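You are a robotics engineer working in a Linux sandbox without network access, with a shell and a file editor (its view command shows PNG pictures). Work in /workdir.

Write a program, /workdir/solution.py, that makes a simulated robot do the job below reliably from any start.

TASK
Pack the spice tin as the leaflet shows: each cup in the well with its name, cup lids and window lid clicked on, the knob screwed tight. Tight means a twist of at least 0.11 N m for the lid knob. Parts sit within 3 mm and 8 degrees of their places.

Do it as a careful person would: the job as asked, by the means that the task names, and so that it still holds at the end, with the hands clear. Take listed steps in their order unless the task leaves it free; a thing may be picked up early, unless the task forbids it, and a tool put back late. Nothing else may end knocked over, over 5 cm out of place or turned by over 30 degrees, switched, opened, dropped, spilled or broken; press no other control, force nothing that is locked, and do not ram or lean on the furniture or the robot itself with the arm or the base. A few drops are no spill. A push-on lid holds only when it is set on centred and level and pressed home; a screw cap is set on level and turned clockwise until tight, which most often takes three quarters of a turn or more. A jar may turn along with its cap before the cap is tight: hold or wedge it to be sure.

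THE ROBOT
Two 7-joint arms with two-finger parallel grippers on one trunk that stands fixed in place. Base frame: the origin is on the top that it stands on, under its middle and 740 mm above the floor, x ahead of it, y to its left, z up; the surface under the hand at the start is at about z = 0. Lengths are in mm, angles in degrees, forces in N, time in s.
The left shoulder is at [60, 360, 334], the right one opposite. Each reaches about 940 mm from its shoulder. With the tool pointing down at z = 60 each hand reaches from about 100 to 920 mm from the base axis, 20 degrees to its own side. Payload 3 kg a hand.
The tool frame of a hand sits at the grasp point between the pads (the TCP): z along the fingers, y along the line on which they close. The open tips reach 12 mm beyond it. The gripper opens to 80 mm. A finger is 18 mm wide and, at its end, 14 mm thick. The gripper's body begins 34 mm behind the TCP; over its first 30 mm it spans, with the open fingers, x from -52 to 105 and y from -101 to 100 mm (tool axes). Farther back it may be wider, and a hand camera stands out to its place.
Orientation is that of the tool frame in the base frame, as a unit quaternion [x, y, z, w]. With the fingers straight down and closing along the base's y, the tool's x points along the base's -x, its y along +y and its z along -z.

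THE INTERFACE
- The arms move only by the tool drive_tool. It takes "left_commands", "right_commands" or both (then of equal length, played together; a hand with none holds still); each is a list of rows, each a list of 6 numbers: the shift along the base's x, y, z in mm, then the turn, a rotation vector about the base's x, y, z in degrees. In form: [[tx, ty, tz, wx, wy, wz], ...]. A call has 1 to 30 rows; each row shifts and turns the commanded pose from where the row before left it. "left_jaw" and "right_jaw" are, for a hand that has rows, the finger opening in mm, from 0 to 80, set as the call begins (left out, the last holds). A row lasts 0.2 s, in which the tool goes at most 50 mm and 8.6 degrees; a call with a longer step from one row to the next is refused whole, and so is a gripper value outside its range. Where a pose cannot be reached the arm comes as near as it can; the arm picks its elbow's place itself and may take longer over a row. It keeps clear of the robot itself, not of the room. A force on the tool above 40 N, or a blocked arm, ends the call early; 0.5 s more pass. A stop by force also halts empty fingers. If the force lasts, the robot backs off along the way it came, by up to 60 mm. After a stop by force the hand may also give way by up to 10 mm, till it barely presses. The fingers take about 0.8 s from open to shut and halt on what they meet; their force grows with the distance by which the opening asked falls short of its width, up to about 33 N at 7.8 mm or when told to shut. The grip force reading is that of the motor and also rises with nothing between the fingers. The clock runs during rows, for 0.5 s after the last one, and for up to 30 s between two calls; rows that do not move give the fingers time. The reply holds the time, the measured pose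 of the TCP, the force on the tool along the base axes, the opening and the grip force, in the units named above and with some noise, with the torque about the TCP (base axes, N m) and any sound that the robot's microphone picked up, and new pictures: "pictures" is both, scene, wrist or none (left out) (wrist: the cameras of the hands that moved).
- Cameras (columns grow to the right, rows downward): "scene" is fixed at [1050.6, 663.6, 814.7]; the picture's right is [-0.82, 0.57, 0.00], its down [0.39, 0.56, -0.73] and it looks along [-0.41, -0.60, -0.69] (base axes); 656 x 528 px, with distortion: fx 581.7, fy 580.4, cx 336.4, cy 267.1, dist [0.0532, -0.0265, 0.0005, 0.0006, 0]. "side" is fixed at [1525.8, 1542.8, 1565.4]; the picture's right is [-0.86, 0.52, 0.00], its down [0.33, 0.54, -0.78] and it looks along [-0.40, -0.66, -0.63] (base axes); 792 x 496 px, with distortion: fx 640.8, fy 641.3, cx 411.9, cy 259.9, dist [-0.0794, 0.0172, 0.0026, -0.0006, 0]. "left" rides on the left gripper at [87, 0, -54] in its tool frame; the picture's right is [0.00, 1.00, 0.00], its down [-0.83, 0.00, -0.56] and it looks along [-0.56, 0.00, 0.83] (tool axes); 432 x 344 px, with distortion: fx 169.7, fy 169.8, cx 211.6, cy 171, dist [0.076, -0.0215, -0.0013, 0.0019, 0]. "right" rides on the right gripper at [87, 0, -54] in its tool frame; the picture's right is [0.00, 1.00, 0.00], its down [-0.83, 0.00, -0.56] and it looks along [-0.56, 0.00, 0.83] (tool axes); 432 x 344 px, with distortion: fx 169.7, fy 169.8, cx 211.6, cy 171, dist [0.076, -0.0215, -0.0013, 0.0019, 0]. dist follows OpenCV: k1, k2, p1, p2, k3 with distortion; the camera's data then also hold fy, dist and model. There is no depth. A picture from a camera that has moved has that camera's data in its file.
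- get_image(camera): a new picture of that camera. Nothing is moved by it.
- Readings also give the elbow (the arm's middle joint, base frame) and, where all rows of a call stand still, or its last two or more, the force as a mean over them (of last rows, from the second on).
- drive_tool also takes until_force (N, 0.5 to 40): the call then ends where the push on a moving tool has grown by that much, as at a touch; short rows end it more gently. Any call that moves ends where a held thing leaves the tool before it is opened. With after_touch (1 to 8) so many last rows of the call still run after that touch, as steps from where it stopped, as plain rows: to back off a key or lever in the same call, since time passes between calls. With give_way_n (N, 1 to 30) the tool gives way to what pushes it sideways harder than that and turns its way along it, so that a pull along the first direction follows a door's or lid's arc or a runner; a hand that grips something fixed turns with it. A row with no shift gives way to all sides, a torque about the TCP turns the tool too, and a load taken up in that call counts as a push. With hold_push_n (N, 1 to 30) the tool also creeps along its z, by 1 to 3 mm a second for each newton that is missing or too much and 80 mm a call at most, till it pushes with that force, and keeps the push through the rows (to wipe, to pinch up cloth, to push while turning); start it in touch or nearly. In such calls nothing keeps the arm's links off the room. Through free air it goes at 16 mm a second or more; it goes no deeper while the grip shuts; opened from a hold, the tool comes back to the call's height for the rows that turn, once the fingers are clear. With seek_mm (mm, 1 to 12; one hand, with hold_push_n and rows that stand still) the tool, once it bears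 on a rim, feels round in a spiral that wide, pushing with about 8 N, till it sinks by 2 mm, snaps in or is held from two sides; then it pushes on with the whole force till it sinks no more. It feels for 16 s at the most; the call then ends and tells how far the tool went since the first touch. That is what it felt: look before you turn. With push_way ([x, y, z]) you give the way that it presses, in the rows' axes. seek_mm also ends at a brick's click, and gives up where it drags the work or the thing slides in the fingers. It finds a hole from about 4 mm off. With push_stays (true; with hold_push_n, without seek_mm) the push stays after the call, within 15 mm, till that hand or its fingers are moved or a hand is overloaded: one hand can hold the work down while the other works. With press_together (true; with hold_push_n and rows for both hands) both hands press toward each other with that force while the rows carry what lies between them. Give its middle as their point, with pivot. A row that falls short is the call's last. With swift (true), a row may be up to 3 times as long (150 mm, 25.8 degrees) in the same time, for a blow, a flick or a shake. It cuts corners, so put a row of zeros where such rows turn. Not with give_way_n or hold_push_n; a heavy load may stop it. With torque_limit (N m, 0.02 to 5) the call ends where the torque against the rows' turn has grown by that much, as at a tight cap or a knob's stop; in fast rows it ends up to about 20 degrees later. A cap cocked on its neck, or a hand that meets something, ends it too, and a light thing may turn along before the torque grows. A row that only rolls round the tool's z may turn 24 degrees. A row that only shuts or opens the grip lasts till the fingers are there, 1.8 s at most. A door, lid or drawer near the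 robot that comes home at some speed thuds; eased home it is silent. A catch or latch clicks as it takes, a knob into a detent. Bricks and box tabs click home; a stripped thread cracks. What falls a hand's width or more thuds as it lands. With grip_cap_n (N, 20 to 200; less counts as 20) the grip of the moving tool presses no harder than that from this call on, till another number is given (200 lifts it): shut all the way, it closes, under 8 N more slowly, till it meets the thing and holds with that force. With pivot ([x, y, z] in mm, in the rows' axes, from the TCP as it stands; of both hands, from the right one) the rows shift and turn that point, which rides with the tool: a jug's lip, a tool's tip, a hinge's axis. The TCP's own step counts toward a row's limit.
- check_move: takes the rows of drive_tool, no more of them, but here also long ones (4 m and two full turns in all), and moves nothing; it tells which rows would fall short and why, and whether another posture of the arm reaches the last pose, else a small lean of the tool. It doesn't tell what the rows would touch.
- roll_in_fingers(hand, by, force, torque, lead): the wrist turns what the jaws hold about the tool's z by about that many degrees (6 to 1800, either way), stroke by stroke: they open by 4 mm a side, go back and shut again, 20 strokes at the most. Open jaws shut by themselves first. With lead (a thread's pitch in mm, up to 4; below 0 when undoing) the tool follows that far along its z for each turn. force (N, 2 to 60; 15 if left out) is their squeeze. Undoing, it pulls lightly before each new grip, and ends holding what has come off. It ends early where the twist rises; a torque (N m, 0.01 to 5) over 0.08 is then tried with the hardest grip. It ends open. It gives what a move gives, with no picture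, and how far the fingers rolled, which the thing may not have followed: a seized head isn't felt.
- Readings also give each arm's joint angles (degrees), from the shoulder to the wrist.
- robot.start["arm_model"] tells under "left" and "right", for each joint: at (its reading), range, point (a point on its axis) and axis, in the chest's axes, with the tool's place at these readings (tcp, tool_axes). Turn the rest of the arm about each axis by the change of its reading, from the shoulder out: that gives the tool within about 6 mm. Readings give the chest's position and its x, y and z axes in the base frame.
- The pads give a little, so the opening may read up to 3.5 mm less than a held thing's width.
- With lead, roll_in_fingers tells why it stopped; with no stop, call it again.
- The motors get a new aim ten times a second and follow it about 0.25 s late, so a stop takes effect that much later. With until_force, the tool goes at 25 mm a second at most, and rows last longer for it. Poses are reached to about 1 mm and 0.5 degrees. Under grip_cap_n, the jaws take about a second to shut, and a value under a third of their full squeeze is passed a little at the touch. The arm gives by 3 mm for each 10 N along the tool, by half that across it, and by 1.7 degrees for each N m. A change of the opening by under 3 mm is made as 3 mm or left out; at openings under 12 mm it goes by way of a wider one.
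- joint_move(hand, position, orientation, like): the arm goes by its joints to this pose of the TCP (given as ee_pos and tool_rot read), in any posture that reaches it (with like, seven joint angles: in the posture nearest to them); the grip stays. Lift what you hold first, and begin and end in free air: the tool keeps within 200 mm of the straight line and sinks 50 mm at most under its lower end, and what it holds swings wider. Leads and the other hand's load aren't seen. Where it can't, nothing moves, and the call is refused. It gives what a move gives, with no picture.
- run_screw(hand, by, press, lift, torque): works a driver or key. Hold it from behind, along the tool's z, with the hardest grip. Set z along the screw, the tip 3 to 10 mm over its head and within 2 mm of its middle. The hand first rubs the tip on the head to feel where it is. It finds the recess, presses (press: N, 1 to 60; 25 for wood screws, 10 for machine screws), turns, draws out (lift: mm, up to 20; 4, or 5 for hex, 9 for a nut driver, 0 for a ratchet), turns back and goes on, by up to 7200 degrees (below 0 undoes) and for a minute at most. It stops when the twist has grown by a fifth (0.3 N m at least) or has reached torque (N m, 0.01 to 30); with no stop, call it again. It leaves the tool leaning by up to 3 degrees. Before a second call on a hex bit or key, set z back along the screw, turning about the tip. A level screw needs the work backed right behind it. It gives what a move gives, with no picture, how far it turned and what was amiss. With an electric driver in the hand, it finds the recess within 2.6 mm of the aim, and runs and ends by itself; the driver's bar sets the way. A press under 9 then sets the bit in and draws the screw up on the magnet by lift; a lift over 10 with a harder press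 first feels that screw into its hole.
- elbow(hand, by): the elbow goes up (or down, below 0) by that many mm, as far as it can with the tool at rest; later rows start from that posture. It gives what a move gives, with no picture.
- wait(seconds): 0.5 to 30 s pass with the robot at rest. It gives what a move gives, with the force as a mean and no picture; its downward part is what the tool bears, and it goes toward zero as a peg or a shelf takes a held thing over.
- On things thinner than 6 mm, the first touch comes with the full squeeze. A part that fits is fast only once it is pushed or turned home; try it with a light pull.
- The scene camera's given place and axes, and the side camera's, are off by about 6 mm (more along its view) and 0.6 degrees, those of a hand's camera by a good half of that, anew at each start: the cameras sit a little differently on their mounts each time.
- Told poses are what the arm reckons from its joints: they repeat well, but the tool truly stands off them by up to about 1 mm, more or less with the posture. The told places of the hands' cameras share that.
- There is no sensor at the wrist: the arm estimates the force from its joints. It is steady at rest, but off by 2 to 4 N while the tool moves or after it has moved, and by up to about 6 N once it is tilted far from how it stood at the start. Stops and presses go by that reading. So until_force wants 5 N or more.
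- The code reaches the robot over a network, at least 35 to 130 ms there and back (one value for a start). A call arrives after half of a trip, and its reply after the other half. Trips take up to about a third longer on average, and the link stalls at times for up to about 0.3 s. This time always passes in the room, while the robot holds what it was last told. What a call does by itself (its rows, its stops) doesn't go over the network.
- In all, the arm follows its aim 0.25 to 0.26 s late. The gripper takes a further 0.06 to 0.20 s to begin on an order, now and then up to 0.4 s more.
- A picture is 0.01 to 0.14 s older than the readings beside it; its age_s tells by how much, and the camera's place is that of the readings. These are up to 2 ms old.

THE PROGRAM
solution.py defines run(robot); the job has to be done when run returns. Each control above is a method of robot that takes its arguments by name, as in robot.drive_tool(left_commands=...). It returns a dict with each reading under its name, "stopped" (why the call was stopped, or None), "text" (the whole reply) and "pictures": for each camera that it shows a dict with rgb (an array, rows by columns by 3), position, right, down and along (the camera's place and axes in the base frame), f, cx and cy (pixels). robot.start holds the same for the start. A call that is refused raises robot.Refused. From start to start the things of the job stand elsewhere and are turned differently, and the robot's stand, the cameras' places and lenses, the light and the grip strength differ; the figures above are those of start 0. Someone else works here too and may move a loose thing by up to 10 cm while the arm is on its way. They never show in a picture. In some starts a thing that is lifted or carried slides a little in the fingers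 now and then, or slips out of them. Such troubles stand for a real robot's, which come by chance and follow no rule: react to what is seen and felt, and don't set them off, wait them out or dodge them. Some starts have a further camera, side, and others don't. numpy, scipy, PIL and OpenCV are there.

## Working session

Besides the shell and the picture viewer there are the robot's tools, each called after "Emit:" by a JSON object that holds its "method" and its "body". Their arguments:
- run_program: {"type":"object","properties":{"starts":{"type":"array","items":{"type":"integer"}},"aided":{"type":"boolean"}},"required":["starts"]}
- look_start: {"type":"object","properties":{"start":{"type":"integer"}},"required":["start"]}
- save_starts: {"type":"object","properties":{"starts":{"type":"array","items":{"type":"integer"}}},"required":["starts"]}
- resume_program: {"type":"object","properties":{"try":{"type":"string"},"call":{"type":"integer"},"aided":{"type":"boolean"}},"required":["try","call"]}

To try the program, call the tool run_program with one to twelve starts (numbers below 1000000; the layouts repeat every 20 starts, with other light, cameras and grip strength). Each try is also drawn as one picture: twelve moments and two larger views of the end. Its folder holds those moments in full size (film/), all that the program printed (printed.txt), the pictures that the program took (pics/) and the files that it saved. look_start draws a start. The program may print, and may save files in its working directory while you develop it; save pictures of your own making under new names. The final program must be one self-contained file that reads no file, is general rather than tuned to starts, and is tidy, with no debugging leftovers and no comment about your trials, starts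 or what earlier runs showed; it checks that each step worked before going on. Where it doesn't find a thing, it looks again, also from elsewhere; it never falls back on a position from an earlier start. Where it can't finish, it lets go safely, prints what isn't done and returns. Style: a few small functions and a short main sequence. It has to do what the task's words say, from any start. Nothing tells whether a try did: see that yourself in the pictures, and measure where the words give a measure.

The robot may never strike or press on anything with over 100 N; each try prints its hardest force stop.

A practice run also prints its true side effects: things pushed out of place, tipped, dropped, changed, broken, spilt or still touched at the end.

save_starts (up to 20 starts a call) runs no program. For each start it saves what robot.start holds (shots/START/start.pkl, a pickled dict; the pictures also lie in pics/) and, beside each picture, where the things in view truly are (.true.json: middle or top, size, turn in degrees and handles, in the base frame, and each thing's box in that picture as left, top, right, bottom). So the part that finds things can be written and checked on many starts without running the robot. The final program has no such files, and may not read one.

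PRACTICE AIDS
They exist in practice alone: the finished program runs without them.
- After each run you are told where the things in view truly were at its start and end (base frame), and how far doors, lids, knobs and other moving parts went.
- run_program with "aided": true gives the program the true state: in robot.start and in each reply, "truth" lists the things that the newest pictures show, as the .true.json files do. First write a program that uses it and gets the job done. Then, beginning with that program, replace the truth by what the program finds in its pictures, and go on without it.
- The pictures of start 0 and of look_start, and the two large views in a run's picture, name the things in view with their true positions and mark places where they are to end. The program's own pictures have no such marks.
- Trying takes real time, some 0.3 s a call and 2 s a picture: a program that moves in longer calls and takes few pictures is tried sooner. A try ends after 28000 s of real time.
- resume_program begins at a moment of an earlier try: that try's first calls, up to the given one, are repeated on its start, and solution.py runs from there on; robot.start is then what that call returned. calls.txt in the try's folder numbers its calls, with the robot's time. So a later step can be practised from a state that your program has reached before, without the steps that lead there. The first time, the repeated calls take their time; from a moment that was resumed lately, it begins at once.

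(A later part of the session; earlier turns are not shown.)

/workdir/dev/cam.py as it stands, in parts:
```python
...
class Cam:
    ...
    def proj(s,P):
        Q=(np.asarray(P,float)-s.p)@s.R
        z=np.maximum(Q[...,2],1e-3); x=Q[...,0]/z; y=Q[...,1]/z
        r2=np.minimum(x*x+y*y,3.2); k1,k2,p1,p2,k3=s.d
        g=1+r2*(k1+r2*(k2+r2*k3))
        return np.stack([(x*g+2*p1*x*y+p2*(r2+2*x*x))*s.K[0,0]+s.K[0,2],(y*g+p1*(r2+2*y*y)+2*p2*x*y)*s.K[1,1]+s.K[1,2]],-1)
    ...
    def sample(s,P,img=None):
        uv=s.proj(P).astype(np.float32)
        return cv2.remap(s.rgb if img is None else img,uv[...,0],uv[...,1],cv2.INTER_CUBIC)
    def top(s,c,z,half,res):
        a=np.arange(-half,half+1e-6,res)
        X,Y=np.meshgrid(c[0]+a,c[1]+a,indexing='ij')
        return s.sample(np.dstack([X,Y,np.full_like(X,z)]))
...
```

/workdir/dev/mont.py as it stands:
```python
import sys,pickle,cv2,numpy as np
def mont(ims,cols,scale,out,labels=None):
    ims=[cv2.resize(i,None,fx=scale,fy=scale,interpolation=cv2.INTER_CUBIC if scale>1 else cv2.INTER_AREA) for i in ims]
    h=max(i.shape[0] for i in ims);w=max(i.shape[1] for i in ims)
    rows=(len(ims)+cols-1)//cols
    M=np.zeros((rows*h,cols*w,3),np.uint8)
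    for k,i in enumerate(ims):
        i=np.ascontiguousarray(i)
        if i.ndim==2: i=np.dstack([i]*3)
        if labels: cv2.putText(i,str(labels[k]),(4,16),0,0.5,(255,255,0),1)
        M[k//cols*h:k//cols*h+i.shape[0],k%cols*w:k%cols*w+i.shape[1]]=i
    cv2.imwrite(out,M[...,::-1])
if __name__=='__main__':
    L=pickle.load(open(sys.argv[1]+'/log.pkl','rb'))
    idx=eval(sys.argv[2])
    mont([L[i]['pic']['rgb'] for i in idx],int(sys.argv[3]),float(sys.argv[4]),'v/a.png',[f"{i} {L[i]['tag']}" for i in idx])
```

Emit:
{"method": "run_program", "body": {"starts": [20,21,22,23,24,25,26,27,28,29], "aided": true}}

```text
start 20: the program ran to its end; ended at 70 s after 48 calls; force stops 0; side effects: none; picture: runs/013_start20/film.png
truly, at the start (base frame, mm): spice tin middle [520.0, -90.0, 41.0], turned 90.0 degrees; turmeric cup middle [734.0, -350.0, 18.0], turned -11.0 degrees; chilli cup middle [659.0, -517.0, 18.0], turned -80.0 degrees; mint cup middle [723.0, -271.0, 18.0], turned 160.0 degrees; cumin cup middle [687.0, -93.0, 18.0], turned -142.0 degrees; salt cup middle [695.0, -171.0, 18.0], turned 90.0 degrees; mustard cup middle [726.0, -429.0, 18.0], turned 89.0 degrees; rock salt cup middle [464.0, -597.0, 18.0], turned -69.0 degrees; inner lid middle [500.0, -337.0, 10.0], turned 90.0 degrees; spice scoop middle [644.0, -217.0, 7.0], turned 90.0 degrees; spice scoop middle [647.0, 48.0, 7.0], turned 91.0 degrees; cup lid middle [708.0, -3.0, 10.0], turned 90.0 degrees; cup lid middle [712.0, 72.0, 10.0], turned 93.0 degrees; cup lid middle [742.0, 172.0, 10.0], turned -64.0 degrees; cup lid middle [685.0, 285.0, 10.0], turned 27.0 degrees; cup lid middle [580.0, 463.0, 10.0], turned -179.0 degrees
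truly, at the end (base frame, mm): spice tin middle [520.0, -90.0, 41.0], turned 90.0 degrees; turmeric cup middle [734.0, -350.0, 18.0], turned -11.0 degrees; chilli cup middle [659.0, -517.0, 18.0], turned -80.0 degrees; mint cup middle [723.0, -271.0, 18.0], turned 160.0 degrees; cumin cup middle [687.0, -93.0, 18.0], turned -142.0 degrees; salt cup middle [695.0, -171.0, 18.0], turned 90.0 degrees; mustard cup middle [726.0, -429.0, 18.0], turned 89.0 degrees; rock salt cup middle [464.0, -597.0, 18.0], turned -69.0 degrees; inner lid middle [500.0, -337.0, 10.0], turned 90.0 degrees; spice scoop middle [644.0, -217.0, 7.0], turned 90.0 degrees; spice scoop middle [647.0, 48.0, 7.0], turned 91.0 degrees; cup lid middle [708.0, -3.0, 10.0], turned 90.0 degrees; cup lid middle [712.0, 72.0, 10.0], turned 93.0 degrees; cup lid middle [742.0, 172.0, 10.0], turned -64.0 degrees; cup lid middle [685.0, 285.0, 10.0], turned 27.0 degrees; cup lid middle [580.0, 463.0, 10.0], turned -179.0 degrees

start 21: the program ran to its end; ended at 71 s after 48 calls; force stops 0; side effects: none; picture: runs/013_start21/film.png
truly, at the start (base frame, mm): spice tin middle [498.0, -91.0, 41.0], turned 95.0 degrees; turmeric cup middle [724.0, -506.0, 18.0], turned -24.0 degrees; chilli cup middle [642.0, -491.0, 18.0], turned 92.0 degrees; mint cup middle [675.0, -361.0, 18.0], turned -120.0 degrees; cumin cup middle [670.0, -151.0, 18.0], turned 90.0 degrees; salt cup middle [682.0, -241.0, 18.0], turned -152.0 degrees; mustard cup middle [671.0, -588.0, 18.0], turned 178.0 degrees; rock salt cup middle [505.0, -556.0, 18.0], turned 26.0 degrees; inner lid middle [520.0, -335.0, 10.0], turned 90.0 degrees; spice scoop middle [754.0, -349.0, 7.0], turned 75.0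 degrees; spice scoop middle [672.0, -3.0, 7.0], turned 99.0 degrees; cup lid middle [741.0, -37.0, 10.0], turned -29.0 degrees; cup lid middle [718.0, 91.0, 10.0], turned 88.0 degrees; cup lid middle [677.0, 212.0, 10.0], turned 80.0 degrees; cup lid middle [548.0, 414.0, 10.0], turned 44.0 degrees; cup lid middle [710.0, 382.0, 10.0], turned 133.0 degrees
truly, at the end (base frame, mm): spice tin middle [498.0, -91.0, 41.0], turned 95.0 degrees; turmeric cup middle [724.0, -506.0, 18.0], turned -24.0 degrees; chilli cup middle [642.0, -491.0, 18.0], turned 92.0 degrees; mint cup middle [675.0, -361.0, 18.0], turned -120.0 degrees; cumin cup middle [670.0, -151.0, 18.0], turned 90.0 degrees; salt cup middle [682.0, -241.0, 18.0], turned -152.0 degrees; mustard cup middle [671.0, -588.0, 18.0], turned 178.0 degrees; rock salt cup middle [505.0, -556.0, 18.0], turned 26.0 degrees; inner lid middle [520.0, -335.0, 10.0], turned 90.0 degrees; spice scoop middle [754.0, -349.0, 7.0], turned 75.0 degrees; spice scoop middle [672.0, -3.0, 7.0], turned 99.0 degrees; cup lid middle [741.0, -37.0, 10.0], turned -29.0 degrees; cup lid middle [718.0, 91.0, 10.0], turned 88.0 degrees; cup lid middle [677.0, 212.0, 10.0], turned 80.0 degrees; cup lid middle [548.0, 414.0, 10.0], turned 44.0 degrees; cup lid middle [710.0, 382.0, 10.0], turned 133.0 degrees

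start 22: the program ran to its end; ended at 68 s after 48 calls; force stops 0; side effects: none; picture: runs/013_start22/film.png
truly, at the start (base frame, mm): spice tin middle [504.0, -92.0, 41.0], turned 86.0 degrees; turmeric cup middle [722.0, -387.0, 18.0], turned -114.0 degrees; chilli cup middle [702.0, -559.0, 18.0], turned 45.0 degrees; mint cup middle [715.0, -278.0, 18.0], turned 88.0 degrees; cumin cup middle [667.0, -68.0, 18.0], turned 82.0 degrees; salt cup middle [711.0, -185.0, 18.0], turned -141.0 degrees; mustard cup middle [505.0, -541.0, 18.0], turned 84.0 degrees; rock salt cup middle [298.0, -459.0, 18.0], turned 65.0 degrees; inner lid middle [517.0, -336.0, 10.0], turned 91.0 degrees; spice scoop middle [644.0, -217.0, 7.0], turned 90.0 degrees; spice scoop middle [649.0, 48.0, 7.0], turned 93.0 degrees; cup lid middle [720.0, 55.0, 10.0], turned 150.0 degrees; cup lid middle [677.0, 301.0, 10.0], turned 140.0 degrees; cup lid middle [696.0, 141.0, 10.0], turned 95.0 degrees; cup lid middle [621.0, 408.0, 10.0], turned -9.0 degrees; cup lid middle [726.0, 419.0, 10.0], turned 149.0 degrees
truly, at the end (base frame, mm): spice tin middle [504.0, -92.0, 41.0], turned 86.0 degrees; turmeric cup middle [722.0, -387.0, 18.0], turned -114.0 degrees; chilli cup middle [702.0, -559.0, 18.0], turned 45.0 degrees; mint cup middle [715.0, -278.0, 18.0], turned 88.0 degrees; cumin cup middle [667.0, -68.0, 18.0], turned 82.0 degrees; salt cup middle [711.0, -185.0, 18.0], turned -141.0 degrees; mustard cup middle [505.0, -541.0, 18.0], turned 84.0 degrees; rock salt cup middle [298.0, -459.0, 18.0], turned 65.0 degrees; inner lid middle [517.0, -336.0, 10.0], turned 91.0 degrees; spice scoop middle [644.0, -217.0, 7.0], turned 90.0 degrees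; spice scoop middle [649.0, 48.0, 7.0], turned 93.0 degrees; cup lid middle [720.0, 55.0, 10.0], turned 150.0 degrees; cup lid middle [677.0, 301.0, 10.0], turned 140.0 degrees; cup lid middle [696.0, 141.0, 10.0], turned 95.0 degrees; cup lid middle [621.0, 408.0, 10.0], turned -9.0 degrees; cup lid middle [726.0, 419.0, 10.0], turned 149.0 degrees

start 23: the program ran to its end; ended at 74 s after 48 calls; force stops 0; side effects: none; picture: runs/013_start23/film.png
truly, at the start (base frame, mm): spice tin middle [491.0, -41.0, 41.0], turned -1.0 degrees; turmeric cup middle [565.0, -445.0, 18.0], turned -22.0 degrees; chilli cup middle [663.0, -455.0, 18.0], turned 61.0 degrees; mint cup middle [672.0, -367.0, 18.0], turned -159.0 degrees; cumin cup middle [714.0, -279.0, 18.0], turned 37.0 degrees; salt cup middle [710.0, -191.0, 18.0], turned 112.0 degrees; mustard cup middle [416.0, -546.0, 18.0], turned 57.0 degrees; rock salt cup middle [549.0, -561.0, 18.0], turned -167.0 degrees; inner lid middle [520.0, -285.0, 10.0], turned 90.0 degrees; spice scoop middle [744.0, -76.0, 7.0], turned 93.0 degrees; spice scoop middle [762.0, 96.0, 7.0], turned 96.0 degrees; cup lid middle [648.0, -37.0, 10.0], turned 94.0 degrees; cup lid middle [695.0, 104.0, 10.0], turned 99.0 degrees; cup lid middle [731.0, 230.0, 10.0], turned 60.0 degrees; cup lid middle [715.0, 451.0, 10.0], turned -80.0 degrees; cup lid middle [635.0, 416.0, 10.0], turned -91.0 degrees
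truly, at the end (base frame, mm): spice tin middle [491.0, -41.0, 41.0], turned -1.0 degrees; turmeric cup middle [565.0, -445.0, 18.0], turned -22.0 degrees; chilli cup middle [663.0, -455.0, 18.0], turned 61.0 degrees; mint cup middle [672.0, -367.0, 18.0], turned -159.0 degrees; cumin cup middle [714.0, -279.0, 18.0], turned 37.0 degrees; salt cup middle [710.0, -191.0, 18.0], turned 112.0 degrees; mustard cup middle [416.0, -546.0, 18.0], turned 57.0 degrees; rock salt cup middle [549.0, -561.0, 18.0], turned -167.0 degrees; inner lid middle [520.0, -285.0, 10.0], turned 90.0 degrees; spice scoop middle [744.0, -76.0, 7.0], turned 93.0 degrees; spice scoop middle [762.0, 96.0, 7.0], turned 96.0 degrees; cup lid middle [648.0, -37.0, 10.0], turned 94.0 degrees; cup lid middle [695.0, 104.0, 10.0], turned 99.0 degrees; cup lid middle [731.0, 230.0, 10.0], turned 60.0 degrees; cup lid middle [715.0, 451.0, 10.0], turned -80.0 degrees; cup lid middle [635.0, 416.0, 10.0], turned -91.0 degrees

start 24: the program ran to its end; ended at 71 s after 48 calls; force stops 0; side effects: none; picture: runs/013_start24/film.png
truly, at the start (base frame, mm): spice tin middle [487.0, -84.0, 41.0], turned 88.0 degrees; turmeric cup middle [665.0, -601.0, 18.0], turned 41.0 degrees; chilli cup middle [447.0, -523.0, 18.0], turned 15.0 degrees; mint cup middle [713.0, -231.0, 18.0], turned -178.0 degrees; cumin cup middle [674.0, -343.0, 18.0], turned 14.0 degrees; salt cup middle [709.0, -88.0, 18.0], turned -138.0 degrees; mustard cup middle [675.0, -459.0, 18.0], turned -13.0 degrees; rock salt cup middle [552.0, -525.0, 18.0], turned 33.0 degrees; inner lid middle [520.0, -335.0, 10.0], turned 90.0 degrees; spice scoop middle [651.0, -222.0, 7.0], turned 94.0 degrees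; spice scoop middle [649.0, 20.0, 7.0], turned 97.0 degrees; cup lid middle [728.0, 12.0, 10.0], turned 106.0 degrees; cup lid middle [589.0, 413.0, 10.0], turned -68.0 degrees; cup lid middle [683.0, 185.0, 10.0], turned 74.0 degrees; cup lid middle [627.0, 327.0, 10.0], turned -12.0 degrees; cup lid middle [693.0, 424.0, 10.0], turned 107.0 degrees
truly, at the end (base frame, mm): spice tin middle [487.0, -84.0, 41.0], turned 88.0 degrees; turmeric cup middle [665.0, -601.0, 18.0], turned 41.0 degrees; chilli cup middle [447.0, -523.0, 18.0], turned 15.0 degrees; mint cup middle [713.0, -231.0, 18.0], turned -178.0 degrees; cumin cup middle [674.0, -343.0, 18.0], turned 14.0 degrees; salt cup middle [709.0, -88.0, 18.0], turned -138.0 degrees; mustard cup middle [675.0, -459.0, 18.0], turned -13.0 degrees; rock salt cup middle [552.0, -525.0, 18.0], turned 33.0 degrees; inner lid middle [520.0, -335.0, 10.0], turned 90.0 degrees; spice scoop middle [651.0, -222.0, 7.0], turned 94.0 degrees; spice scoop middle [649.0, 20.0, 7.0], turned 97.0 degrees; cup lid middle [728.0, 12.0, 10.0], turned 106.0 degrees; cup lid middle [589.0, 413.0, 10.0], turned -68.0 degrees; cup lid middle [683.0, 185.0, 10.0], turned 74.0 degrees; cup lid middle [627.0, 327.0, 10.0], turned -12.0 degrees; cup lid middle [693.0, 424.0, 10.0], turned 107.0 degrees

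start 25: the program ran to its end; ended at 71 s after 48 calls; force stops 0; side effects: none; picture: runs/013_start25/film.png
truly, at the start (base frame, mm): spice tin middle [508.0, -34.0, 41.0], turned 83.0 degrees; turmeric cup middle [703.0, -418.0, 18.0], turned -137.0 degrees; chilli cup middle [578.0, -597.0, 18.0], turned -128.0 degrees; mint cup middle [680.0, -282.0, 18.0], turned 77.0 degrees; cumin cup middle [707.0, -55.0, 18.0], turned 96.0 degrees; salt cup middle [716.0, -141.0, 18.0], turned 101.0 degrees; mustard cup middle [541.0, -442.0, 18.0], turned -169.0 degrees; rock salt cup middle [365.0, -453.0, 18.0], turned 70.0 degrees; inner lid middle [520.0, -285.0, 10.0], turned 90.0 degrees; spice scoop middle [657.0, -194.0, 7.0], turned 90.0 degrees; spice scoop middle [652.0, 62.0, 7.0], turned 99.0 degrees; cup lid middle [728.0, 35.0, 10.0], turned 36.0 degrees; cup lid middle [688.0, 173.0, 10.0], turned 97.0 degrees; cup lid middle [688.0, 261.0, 10.0], turned -125.0 degrees; cup lid middle [692.0, 498.0, 10.0], turned 104.0 degrees; cup lid middle [658.0, 399.0, 10.0], turned -40.0 degrees
truly, at the end (base frame, mm): spice tin middle [508.0, -34.0, 41.0], turned 83.0 degrees; turmeric cup middle [703.0, -418.0, 18.0], turned -137.0 degrees; chilli cup middle [578.0, -597.0, 18.0], turned -128.0 degrees; mint cup middle [680.0, -282.0, 18.0], turned 77.0 degrees; cumin cup middle [707.0, -55.0, 18.0], turned 96.0 degrees; salt cup middle [716.0, -141.0, 18.0], turned 101.0 degrees; mustard cup middle [541.0, -442.0, 18.0], turned -169.0 degrees; rock salt cup middle [365.0, -453.0, 18.0], turned 70.0 degrees; inner lid middle [520.0, -285.0, 10.0], turned 90.0 degrees; spice scoop middle [657.0, -194.0, 7.0], turned 90.0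 degrees; spice scoop middle [652.0, 62.0, 7.0], turned 99.0 degrees; cup lid middle [728.0, 35.0, 10.0], turned 36.0 degrees; cup lid middle [688.0, 173.0, 10.0], turned 97.0 degrees; cup lid middle [688.0, 261.0, 10.0], turned -125.0 degrees; cup lid middle [692.0, 498.0, 10.0], turned 104.0 degrees; cup lid middle [658.0, 399.0, 10.0], turned -40.0 degrees

start 26: the program ran to its end; ended at 71 s after 48 calls; force stops 0; side effects: none; picture: runs/013_start26/film.png
truly, at the start (base frame, mm): spice tin middle [506.0, -84.0, 41.0], turned 86.0 degrees; turmeric cup middle [688.0, -381.0, 18.0], turned 64.0 degrees; chilli cup middle [682.0, -596.0, 18.0], turned -18.0 degrees; mint cup middle [732.0, -282.0, 18.0], turned 92.0 degrees; cumin cup middle [703.0, -99.0, 18.0], turned 166.0 degrees; salt cup middle [698.0, -175.0, 18.0], turned 90.0 degrees; mustard cup middle [726.0, -487.0, 18.0], turned -175.0 degrees; rock salt cup middle [461.0, -516.0, 18.0], turned -115.0 degrees; inner lid middle [509.0, -351.0, 10.0], turned 92.0 degrees; spice scoop middle [660.0, -261.0, 7.0], turned 75.0 degrees; spice scoop middle [651.0, 27.0, 7.0], turned 91.0 degrees; cup lid middle [714.0, -9.0, 10.0], turned 119.0 degrees; cup lid middle [725.0, 85.0, 10.0], turned -50.0 degrees; cup lid middle [675.0, 170.0, 10.0], turned 88.0 degrees; cup lid middle [709.0, 251.0, 10.0], turned 80.0 degrees; cup lid middle [573.0, 413.0, 10.0], turned -69.0 degrees
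truly, at the end (base frame, mm): spice tin middle [506.0, -84.0, 41.0], turned 86.0 degrees; turmeric cup middle [688.0, -381.0, 18.0], turned 64.0 degrees; chilli cup middle [682.0, -596.0, 18.0], turned -18.0 degrees; mint cup middle [732.0, -282.0, 18.0], turned 92.0 degrees; cumin cup middle [703.0, -99.0, 18.0], turned 166.0 degrees; salt cup middle [698.0, -175.0, 18.0], turned 90.0 degrees; mustard cup middle [726.0, -487.0, 18.0], turned -175.0 degrees; rock salt cup middle [461.0, -516.0, 18.0], turned -115.0 degrees; inner lid middle [509.0, -351.0, 10.0], turned 92.0 degrees; spice scoop middle [660.0, -261.0, 7.0], turned 75.0 degrees; spice scoop middle [651.0, 27.0, 7.0], turned 91.0 degrees; cup lid middle [714.0, -9.0, 10.0], turned 119.0 degrees; cup lid middle [725.0, 85.0, 10.0], turned -50.0 degrees; cup lid middle [675.0, 170.0, 10.0], turned 88.0 degrees; cup lid middle [709.0, 251.0, 10.0], turned 80.0 degrees; cup lid middle [573.0, 413.0, 10.0], turned -69.0 degrees

start 27: the program ran to its end; ended at 69 s after 48 calls; force stops 0; side effects: none; picture: runs/013_start27/film.png
truly, at the start (base frame, mm): spice tin middle [500.0, -80.0, 41.0], turned 93.0 degrees; turmeric cup middle [721.0, -406.0, 18.0], turned 6.0 degrees; chilli cup middle [396.0, -501.0, 18.0], turned 175.0 degrees; mint cup middle [692.0, -528.0, 18.0], turned -7.0 degrees; cumin cup middle [663.0, -52.0, 18.0], turned 58.0 degrees; salt cup middle [664.0, -153.0, 18.0], turned -101.0 degrees; mustard cup middle [538.0, -483.0, 18.0], turned 149.0 degrees; rock salt cup middle [621.0, -612.0, 18.0], turned -75.0 degrees; inner lid middle [510.0, -317.0, 10.0], turned 93.0 degrees; spice scoop middle [736.0, -51.0, 7.0], turned 106.0 degrees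; spice scoop middle [652.0, 53.0, 7.0], turned 89.0 degrees; cup lid middle [737.0, 240.0, 10.0], turned 19.0 degrees; cup lid middle [709.0, 50.0, 10.0], turned 170.0 degrees; cup lid middle [712.0, 131.0, 10.0], turned 174.0 degrees; cup lid middle [427.0, 322.0, 10.0], turned 106.0 degrees; cup lid middle [523.0, 406.0, 10.0], turned -53.0 degrees
truly, at the end (base frame, mm): spice tin middle [500.0, -80.0, 41.0], turned 93.0 degrees; turmeric cup middle [721.0, -406.0, 18.0], turned 6.0 degrees; chilli cup middle [396.0, -501.0, 18.0], turned 175.0 degrees; mint cup middle [692.0, -528.0, 18.0], turned -7.0 degrees; cumin cup middle [663.0, -52.0, 18.0], turned 58.0 degrees; salt cup middle [664.0, -153.0, 18.0], turned -101.0 degrees; mustard cup middle [538.0, -483.0, 18.0], turned 149.0 degrees; rock salt cup middle [621.0, -612.0, 18.0], turned -75.0 degrees; inner lid middle [510.0, -317.0, 10.0], turned 93.0 degrees; spice scoop middle [736.0, -51.0, 7.0], turned 106.0 degrees; spice scoop middle [652.0, 53.0, 7.0], turned 89.0 degrees; cup lid middle [737.0, 240.0, 10.0], turned 19.0 degrees; cup lid middle [709.0, 50.0, 10.0], turned 170.0 degrees; cup lid middle [712.0, 131.0, 10.0], turned 174.0 degrees; cup lid middle [427.0, 322.0, 10.0], turned 106.0 degrees; cup lid middle [523.0, 406.0, 10.0], turned -53.0 degrees

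start 28: the program ran to its end; ended at 73 s after 48 calls; force stops 0; side effects: none; picture: runs/013_start28/film.png
truly, at the start (base frame, mm): spice tin middle [515.0, -191.0, 41.0], turned 90.0 degrees; turmeric cup middle [663.0, -454.0, 18.0], turned 9.0 degrees; chilli cup middle [700.0, -550.0, 18.0], turned 123.0 degrees; mint cup middle [726.0, -366.0, 18.0], turned 77.0 degrees; cumin cup middle [670.0, -217.0, 18.0], turned 81.0 degrees; salt cup middle [756.0, -209.0, 18.0], turned 134.0 degrees; mustard cup middle [603.0, -630.0, 18.0], turned -96.0 degrees; rock salt cup middle [714.0, -675.0, 18.0], turned 49.0 degrees; inner lid middle [456.0, -446.0, 10.0], turned -3.0 degrees; spice scoop middle [661.0, -343.0, 7.0], turned 105.0 degrees; spice scoop middle [649.0, -60.0, 7.0], turned 82.0 degrees; cup lid middle [731.0, -100.0, 10.0], turned 91.0 degrees; cup lid middle [714.0, -27.0, 10.0], turned 93.0 degrees; cup lid middle [733.0, 61.0, 10.0], turned -1.0 degrees; cup lid middle [715.0, 164.0, 10.0], turned -67.0 degrees; cup lid middle [712.0, 250.0, 10.0], turned -28.0 degrees
truly, at the end (base frame, mm): spice tin middle [515.0, -191.0, 41.0], turned 90.0 degrees; turmeric cup middle [663.0, -454.0, 18.0], turned 9.0 degrees; chilli cup middle [700.0, -550.0, 18.0], turned 123.0 degrees; mint cup middle [726.0, -366.0, 18.0], turned 77.0 degrees; cumin cup middle [670.0, -217.0, 18.0], turned 81.0 degrees; salt cup middle [756.0, -209.0, 18.0], turned 134.0 degrees; mustard cup middle [603.0, -630.0, 18.0], turned -96.0 degrees; rock salt cup middle [714.0, -675.0, 18.0], turned 49.0 degrees; inner lid middle [456.0, -446.0, 10.0], turned -3.0 degrees; spice scoop middle [661.0, -343.0, 7.0], turned 105.0 degrees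; spice scoop middle [649.0, -60.0, 7.0], turned 82.0 degrees; cup lid middle [731.0, -100.0, 10.0], turned 91.0 degrees; cup lid middle [714.0, -27.0, 10.0], turned 93.0 degrees; cup lid middle [733.0, 61.0, 10.0], turned -1.0 degrees; cup lid middle [715.0, 164.0, 10.0], turned -67.0 degrees; cup lid middle [712.0, 250.0, 10.0], turned -28.0 degrees

start 29: the program ran to its end; ended at 69 s after 48 calls; force stops 0; side effects: none; picture: runs/013_start29/film.png
truly, at the start (base frame, mm): spice tin middle [507.0, -88.0, 41.0], turned 92.0 degrees; turmeric cup middle [538.0, -622.0, 18.0], turned -36.0 degrees; chilli cup middle [368.0, -538.0, 18.0], turned 64.0 degrees; mint cup middle [744.0, -250.0, 18.0], turned -156.0 degrees; cumin cup middle [717.0, -92.0, 18.0], turned -73.0 degrees; salt cup middle [731.0, -173.0, 18.0], turned 88.0 degrees; mustard cup middle [558.0, -509.0, 18.0], turned 22.0 degrees; rock salt cup middle [670.0, -586.0, 18.0], turned -145.0 degrees; inner lid middle [504.0, -331.0, 10.0], turned 98.0 degrees; spice scoop middle [663.0, -274.0, 7.0], turned 93.0 degrees; spice scoop middle [653.0, 22.0, 7.0], turned 98.0 degrees; cup lid middle [732.0, -13.0, 10.0], turned -171.0 degrees; cup lid middle [660.0, 120.0, 10.0], turned 94.0 degrees; cup lid middle [739.0, 181.0, 10.0], turned -164.0 degrees; cup lid middle [656.0, 282.0, 10.0], turned 27.0 degrees; cup lid middle [667.0, 434.0, 10.0], turned -162.0 degrees
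truly, at the end (base frame, mm): spice tin middle [507.0, -88.0, 41.0], turned 92.0 degrees; turmeric cup middle [538.0, -622.0, 18.0], turned -36.0 degrees; chilli cup middle [368.0, -538.0, 18.0], turned 64.0 degrees; mint cup middle [744.0, -250.0, 18.0], turned -156.0 degrees; cumin cup middle [717.0, -92.0, 18.0], turned -73.0 degrees; salt cup middle [731.0, -173.0, 18.0], turned 88.0 degrees; mustard cup middle [558.0, -509.0, 18.0], turned 22.0 degrees; rock salt cup middle [670.0, -586.0, 18.0], turned -145.0 degrees; inner lid middle [504.0, -331.0, 10.0], turned 98.0 degrees; spice scoop middle [663.0, -274.0, 7.0], turned 93.0 degrees; spice scoop middle [653.0, 22.0, 7.0], turned 98.0 degrees; cup lid middle [732.0, -13.0, 10.0], turned -171.0 degrees; cup lid middle [660.0, 120.0, 10.0], turned 94.0 degrees; cup lid middle [739.0, 181.0, 10.0], turned -164.0 degrees; cup lid middle [656.0, 282.0, 10.0], turned 27.0 degrees; cup lid middle [667.0, 434.0, 10.0], turned -162.0 degrees
```

```bash
cd /workdir; cat > dev/t.py <<'E'
import pickle,sys
sys.path.insert(0,'dev')
from cam import *
from mont import mont
ims=[]
for s in range(20,30):
    L=pickle.load(open(f'runs/013_start{s}/log.pkl','rb'))
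    res=2.4
    X,Y=np.meshgrid(np.arange(200,850,res),np.arange(-850,700,res),indexing='ij')
    P=np.dstack([X,Y,0*X]); best=np.full(X.shape,1e9); M=np.zeros(X.shape+(3,),np.uint8)
    for l in L:
        if l['tag']=='cal': continue
        c=Cam(l['pic']); uv=c.proj(P)
        ok=(uv[...,0]>2)&(uv[...,0]<429)&(uv[...,1]>2)&(uv[...,1]<222)&((P-c.p)@c.R[:,2]>30)
        d=np.where(ok,np.linalg.norm(P-c.p,axis=-1),2e9)
        m=d<best; M[m]=c.sample(P)[m]; best=np.minimum(best,d)
    ims.append(M)
mont(ims,2,1,'v/a.png',range(20,30))
E
python3 dev/t.py
```

```text
(no output)
```

View /workdir/v/a.png

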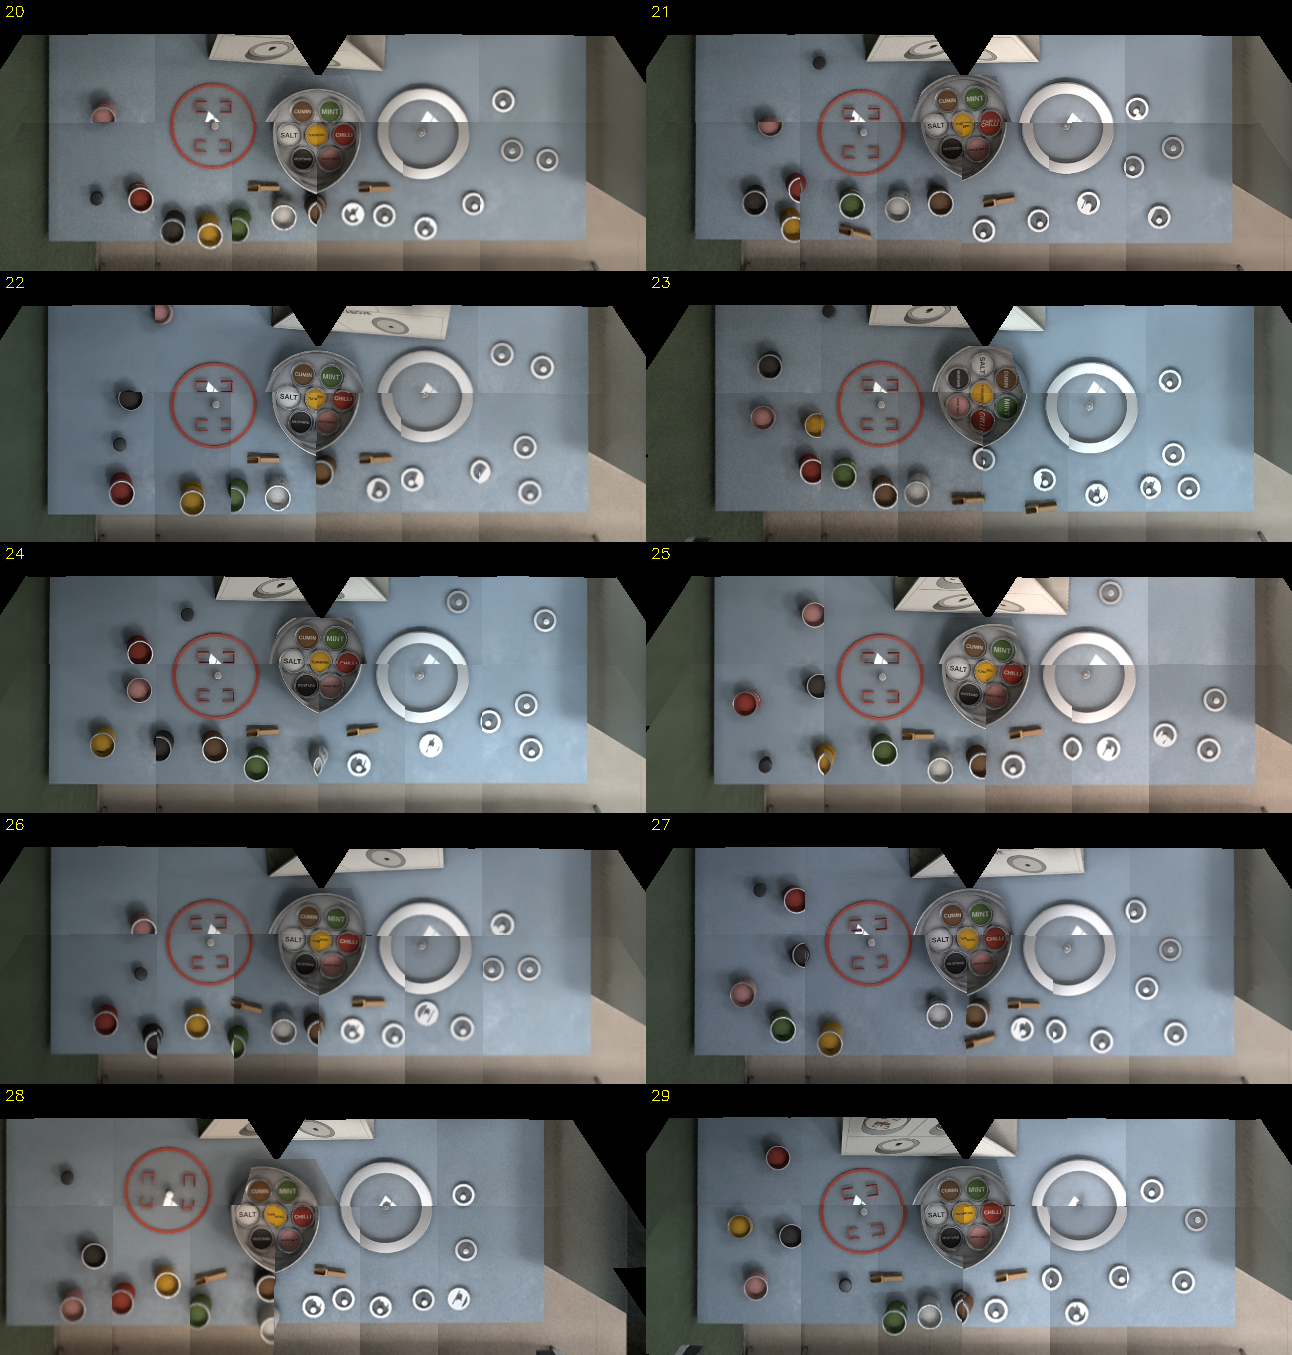

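```bash
cd /workdir; mkdir -p src; cat > dev/t.py <<'E'
import pickle,sys
sys.path.insert(0,'dev')
from cam import *
from mont import mont
np.set_printoptions(suppress=True,linewidth=170,precision=2)
names=['turmeric','chilli','mint','cumin','salt','mustard','rock salt']
F={n:[] for n in names}; G={n:[] for n in names}; TB=[]
def feat(c,t): 
    c=np.log(c+4)-np.log(t+4); return [c[0]-c[1],c[2]-c[1],c.mean()]
ims=[]
for s in range(20,30):
    L=pickle.load(open(f'runs/013_start{s}/log.pkl','rb'))
    for l in L:
        c=Cam(l['pic'])
        for t in l['truth']:
            if t['name'].endswith(' cup') and l['tag']=='survey':
                p=np.array(t['centre'][:2]+[36.]); uv=c.proj(p)
                if np.linalg.norm(p[:2]-c.p[:2])>200 or uv[1]>215 or uv[1]<25: continue
                im=c.top(p[:2],36,12,1.5).reshape(-1,3)
                F[t['name'][:-4]].append(feat(np.median(im,0),np.array([128,128,128.])))
            if t['name']=='spice tin' and l['tag']=='cal':
                for k,n in enumerate(names):
                    a=np.radians(t['yaw']+60*(k-1)); p=np.array(t['centre'][:2])+66*(k>0)*np.array([np.cos(a),np.sin(a)])
                    uv=c.proj(np.r_[p,4])
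                    if uv[1]>205 or uv[1]<25: continue
                    G[n].append(feat(np.median(c.top(p,4,14,1.5).reshape(-1,3),0),np.array([128,128,128.])))
    ims+= [L[1]['pic']['rgb'],L[11]['pic']['rgb']] if s in (23,25,28) else []
for n in names:
    print(n.ljust(10),'cup',len(F[n]),np.mean(F[n],0),np.min(F[n],0),np.max(F[n],0),' label',np.mean(G[n],0),np.min(G[n],0),np.max(G[n],0))
mont(ims,3,1.1,'v/a.png')
E
python3 dev/t.py
```

```text
turmeric   cup 10 [ 0.29 -1.01 -0.48] [ 0.25 -1.06 -0.67] [ 0.35 -0.95 -0.31]  label [ 0.29 -1.22 -0.35] [ 0.21 -1.5  -0.81] [ 0.37 -0.96 -0.06]
chilli     cup 16 [ 0.83 -0.16 -0.86] [ 0.73 -0.23 -1.05] [ 0.87 -0.12 -0.68]  label [ 0.94 -0.21 -0.96] [ 0.78 -0.38 -1.68] [ 1.2  -0.08 -0.64]
mint       cup 6 [-0.2  -0.48 -0.66] [-0.24 -0.53 -0.78] [-0.18 -0.46 -0.51]  label [-0.23 -0.59 -0.81] [-0.3  -0.72 -1.29] [-0.15 -0.41 -0.49]
cumin      cup 13 [ 0.28 -0.3  -0.65] [ 0.23 -0.38 -0.93] [ 0.34 -0.25 -0.51]  label [ 0.32 -0.44 -0.75] [ 0.24 -0.55 -1.33] [ 0.4  -0.34 -0.36]
salt       cup 7 [ 0.02 -0.03  0.15] [-0.02 -0.05 -0.05] [0.04 0.01 0.3 ]  label [ 0.02 -0.03  0.22] [-0.05 -0.08 -0.33] [0.09 0.02 0.54]
mustard    cup 14 [ 0.07 -0.05 -1.05] [ 0.02 -0.12 -1.2 ] [ 0.15  0.   -0.91]  label [ 0.08 -0.05 -1.36] [ 0.   -0.15 -2.01] [ 0.19  0.   -0.95]
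rock salt  cup 12 [ 0.32 -0.04 -0.26] [ 0.28 -0.1  -0.46] [ 0.38  0.   -0.14]  label [ 0.35 -0.06 -0.68] [ 0.25 -0.13 -1.02] [ 0.44  0.   -0.05]
```

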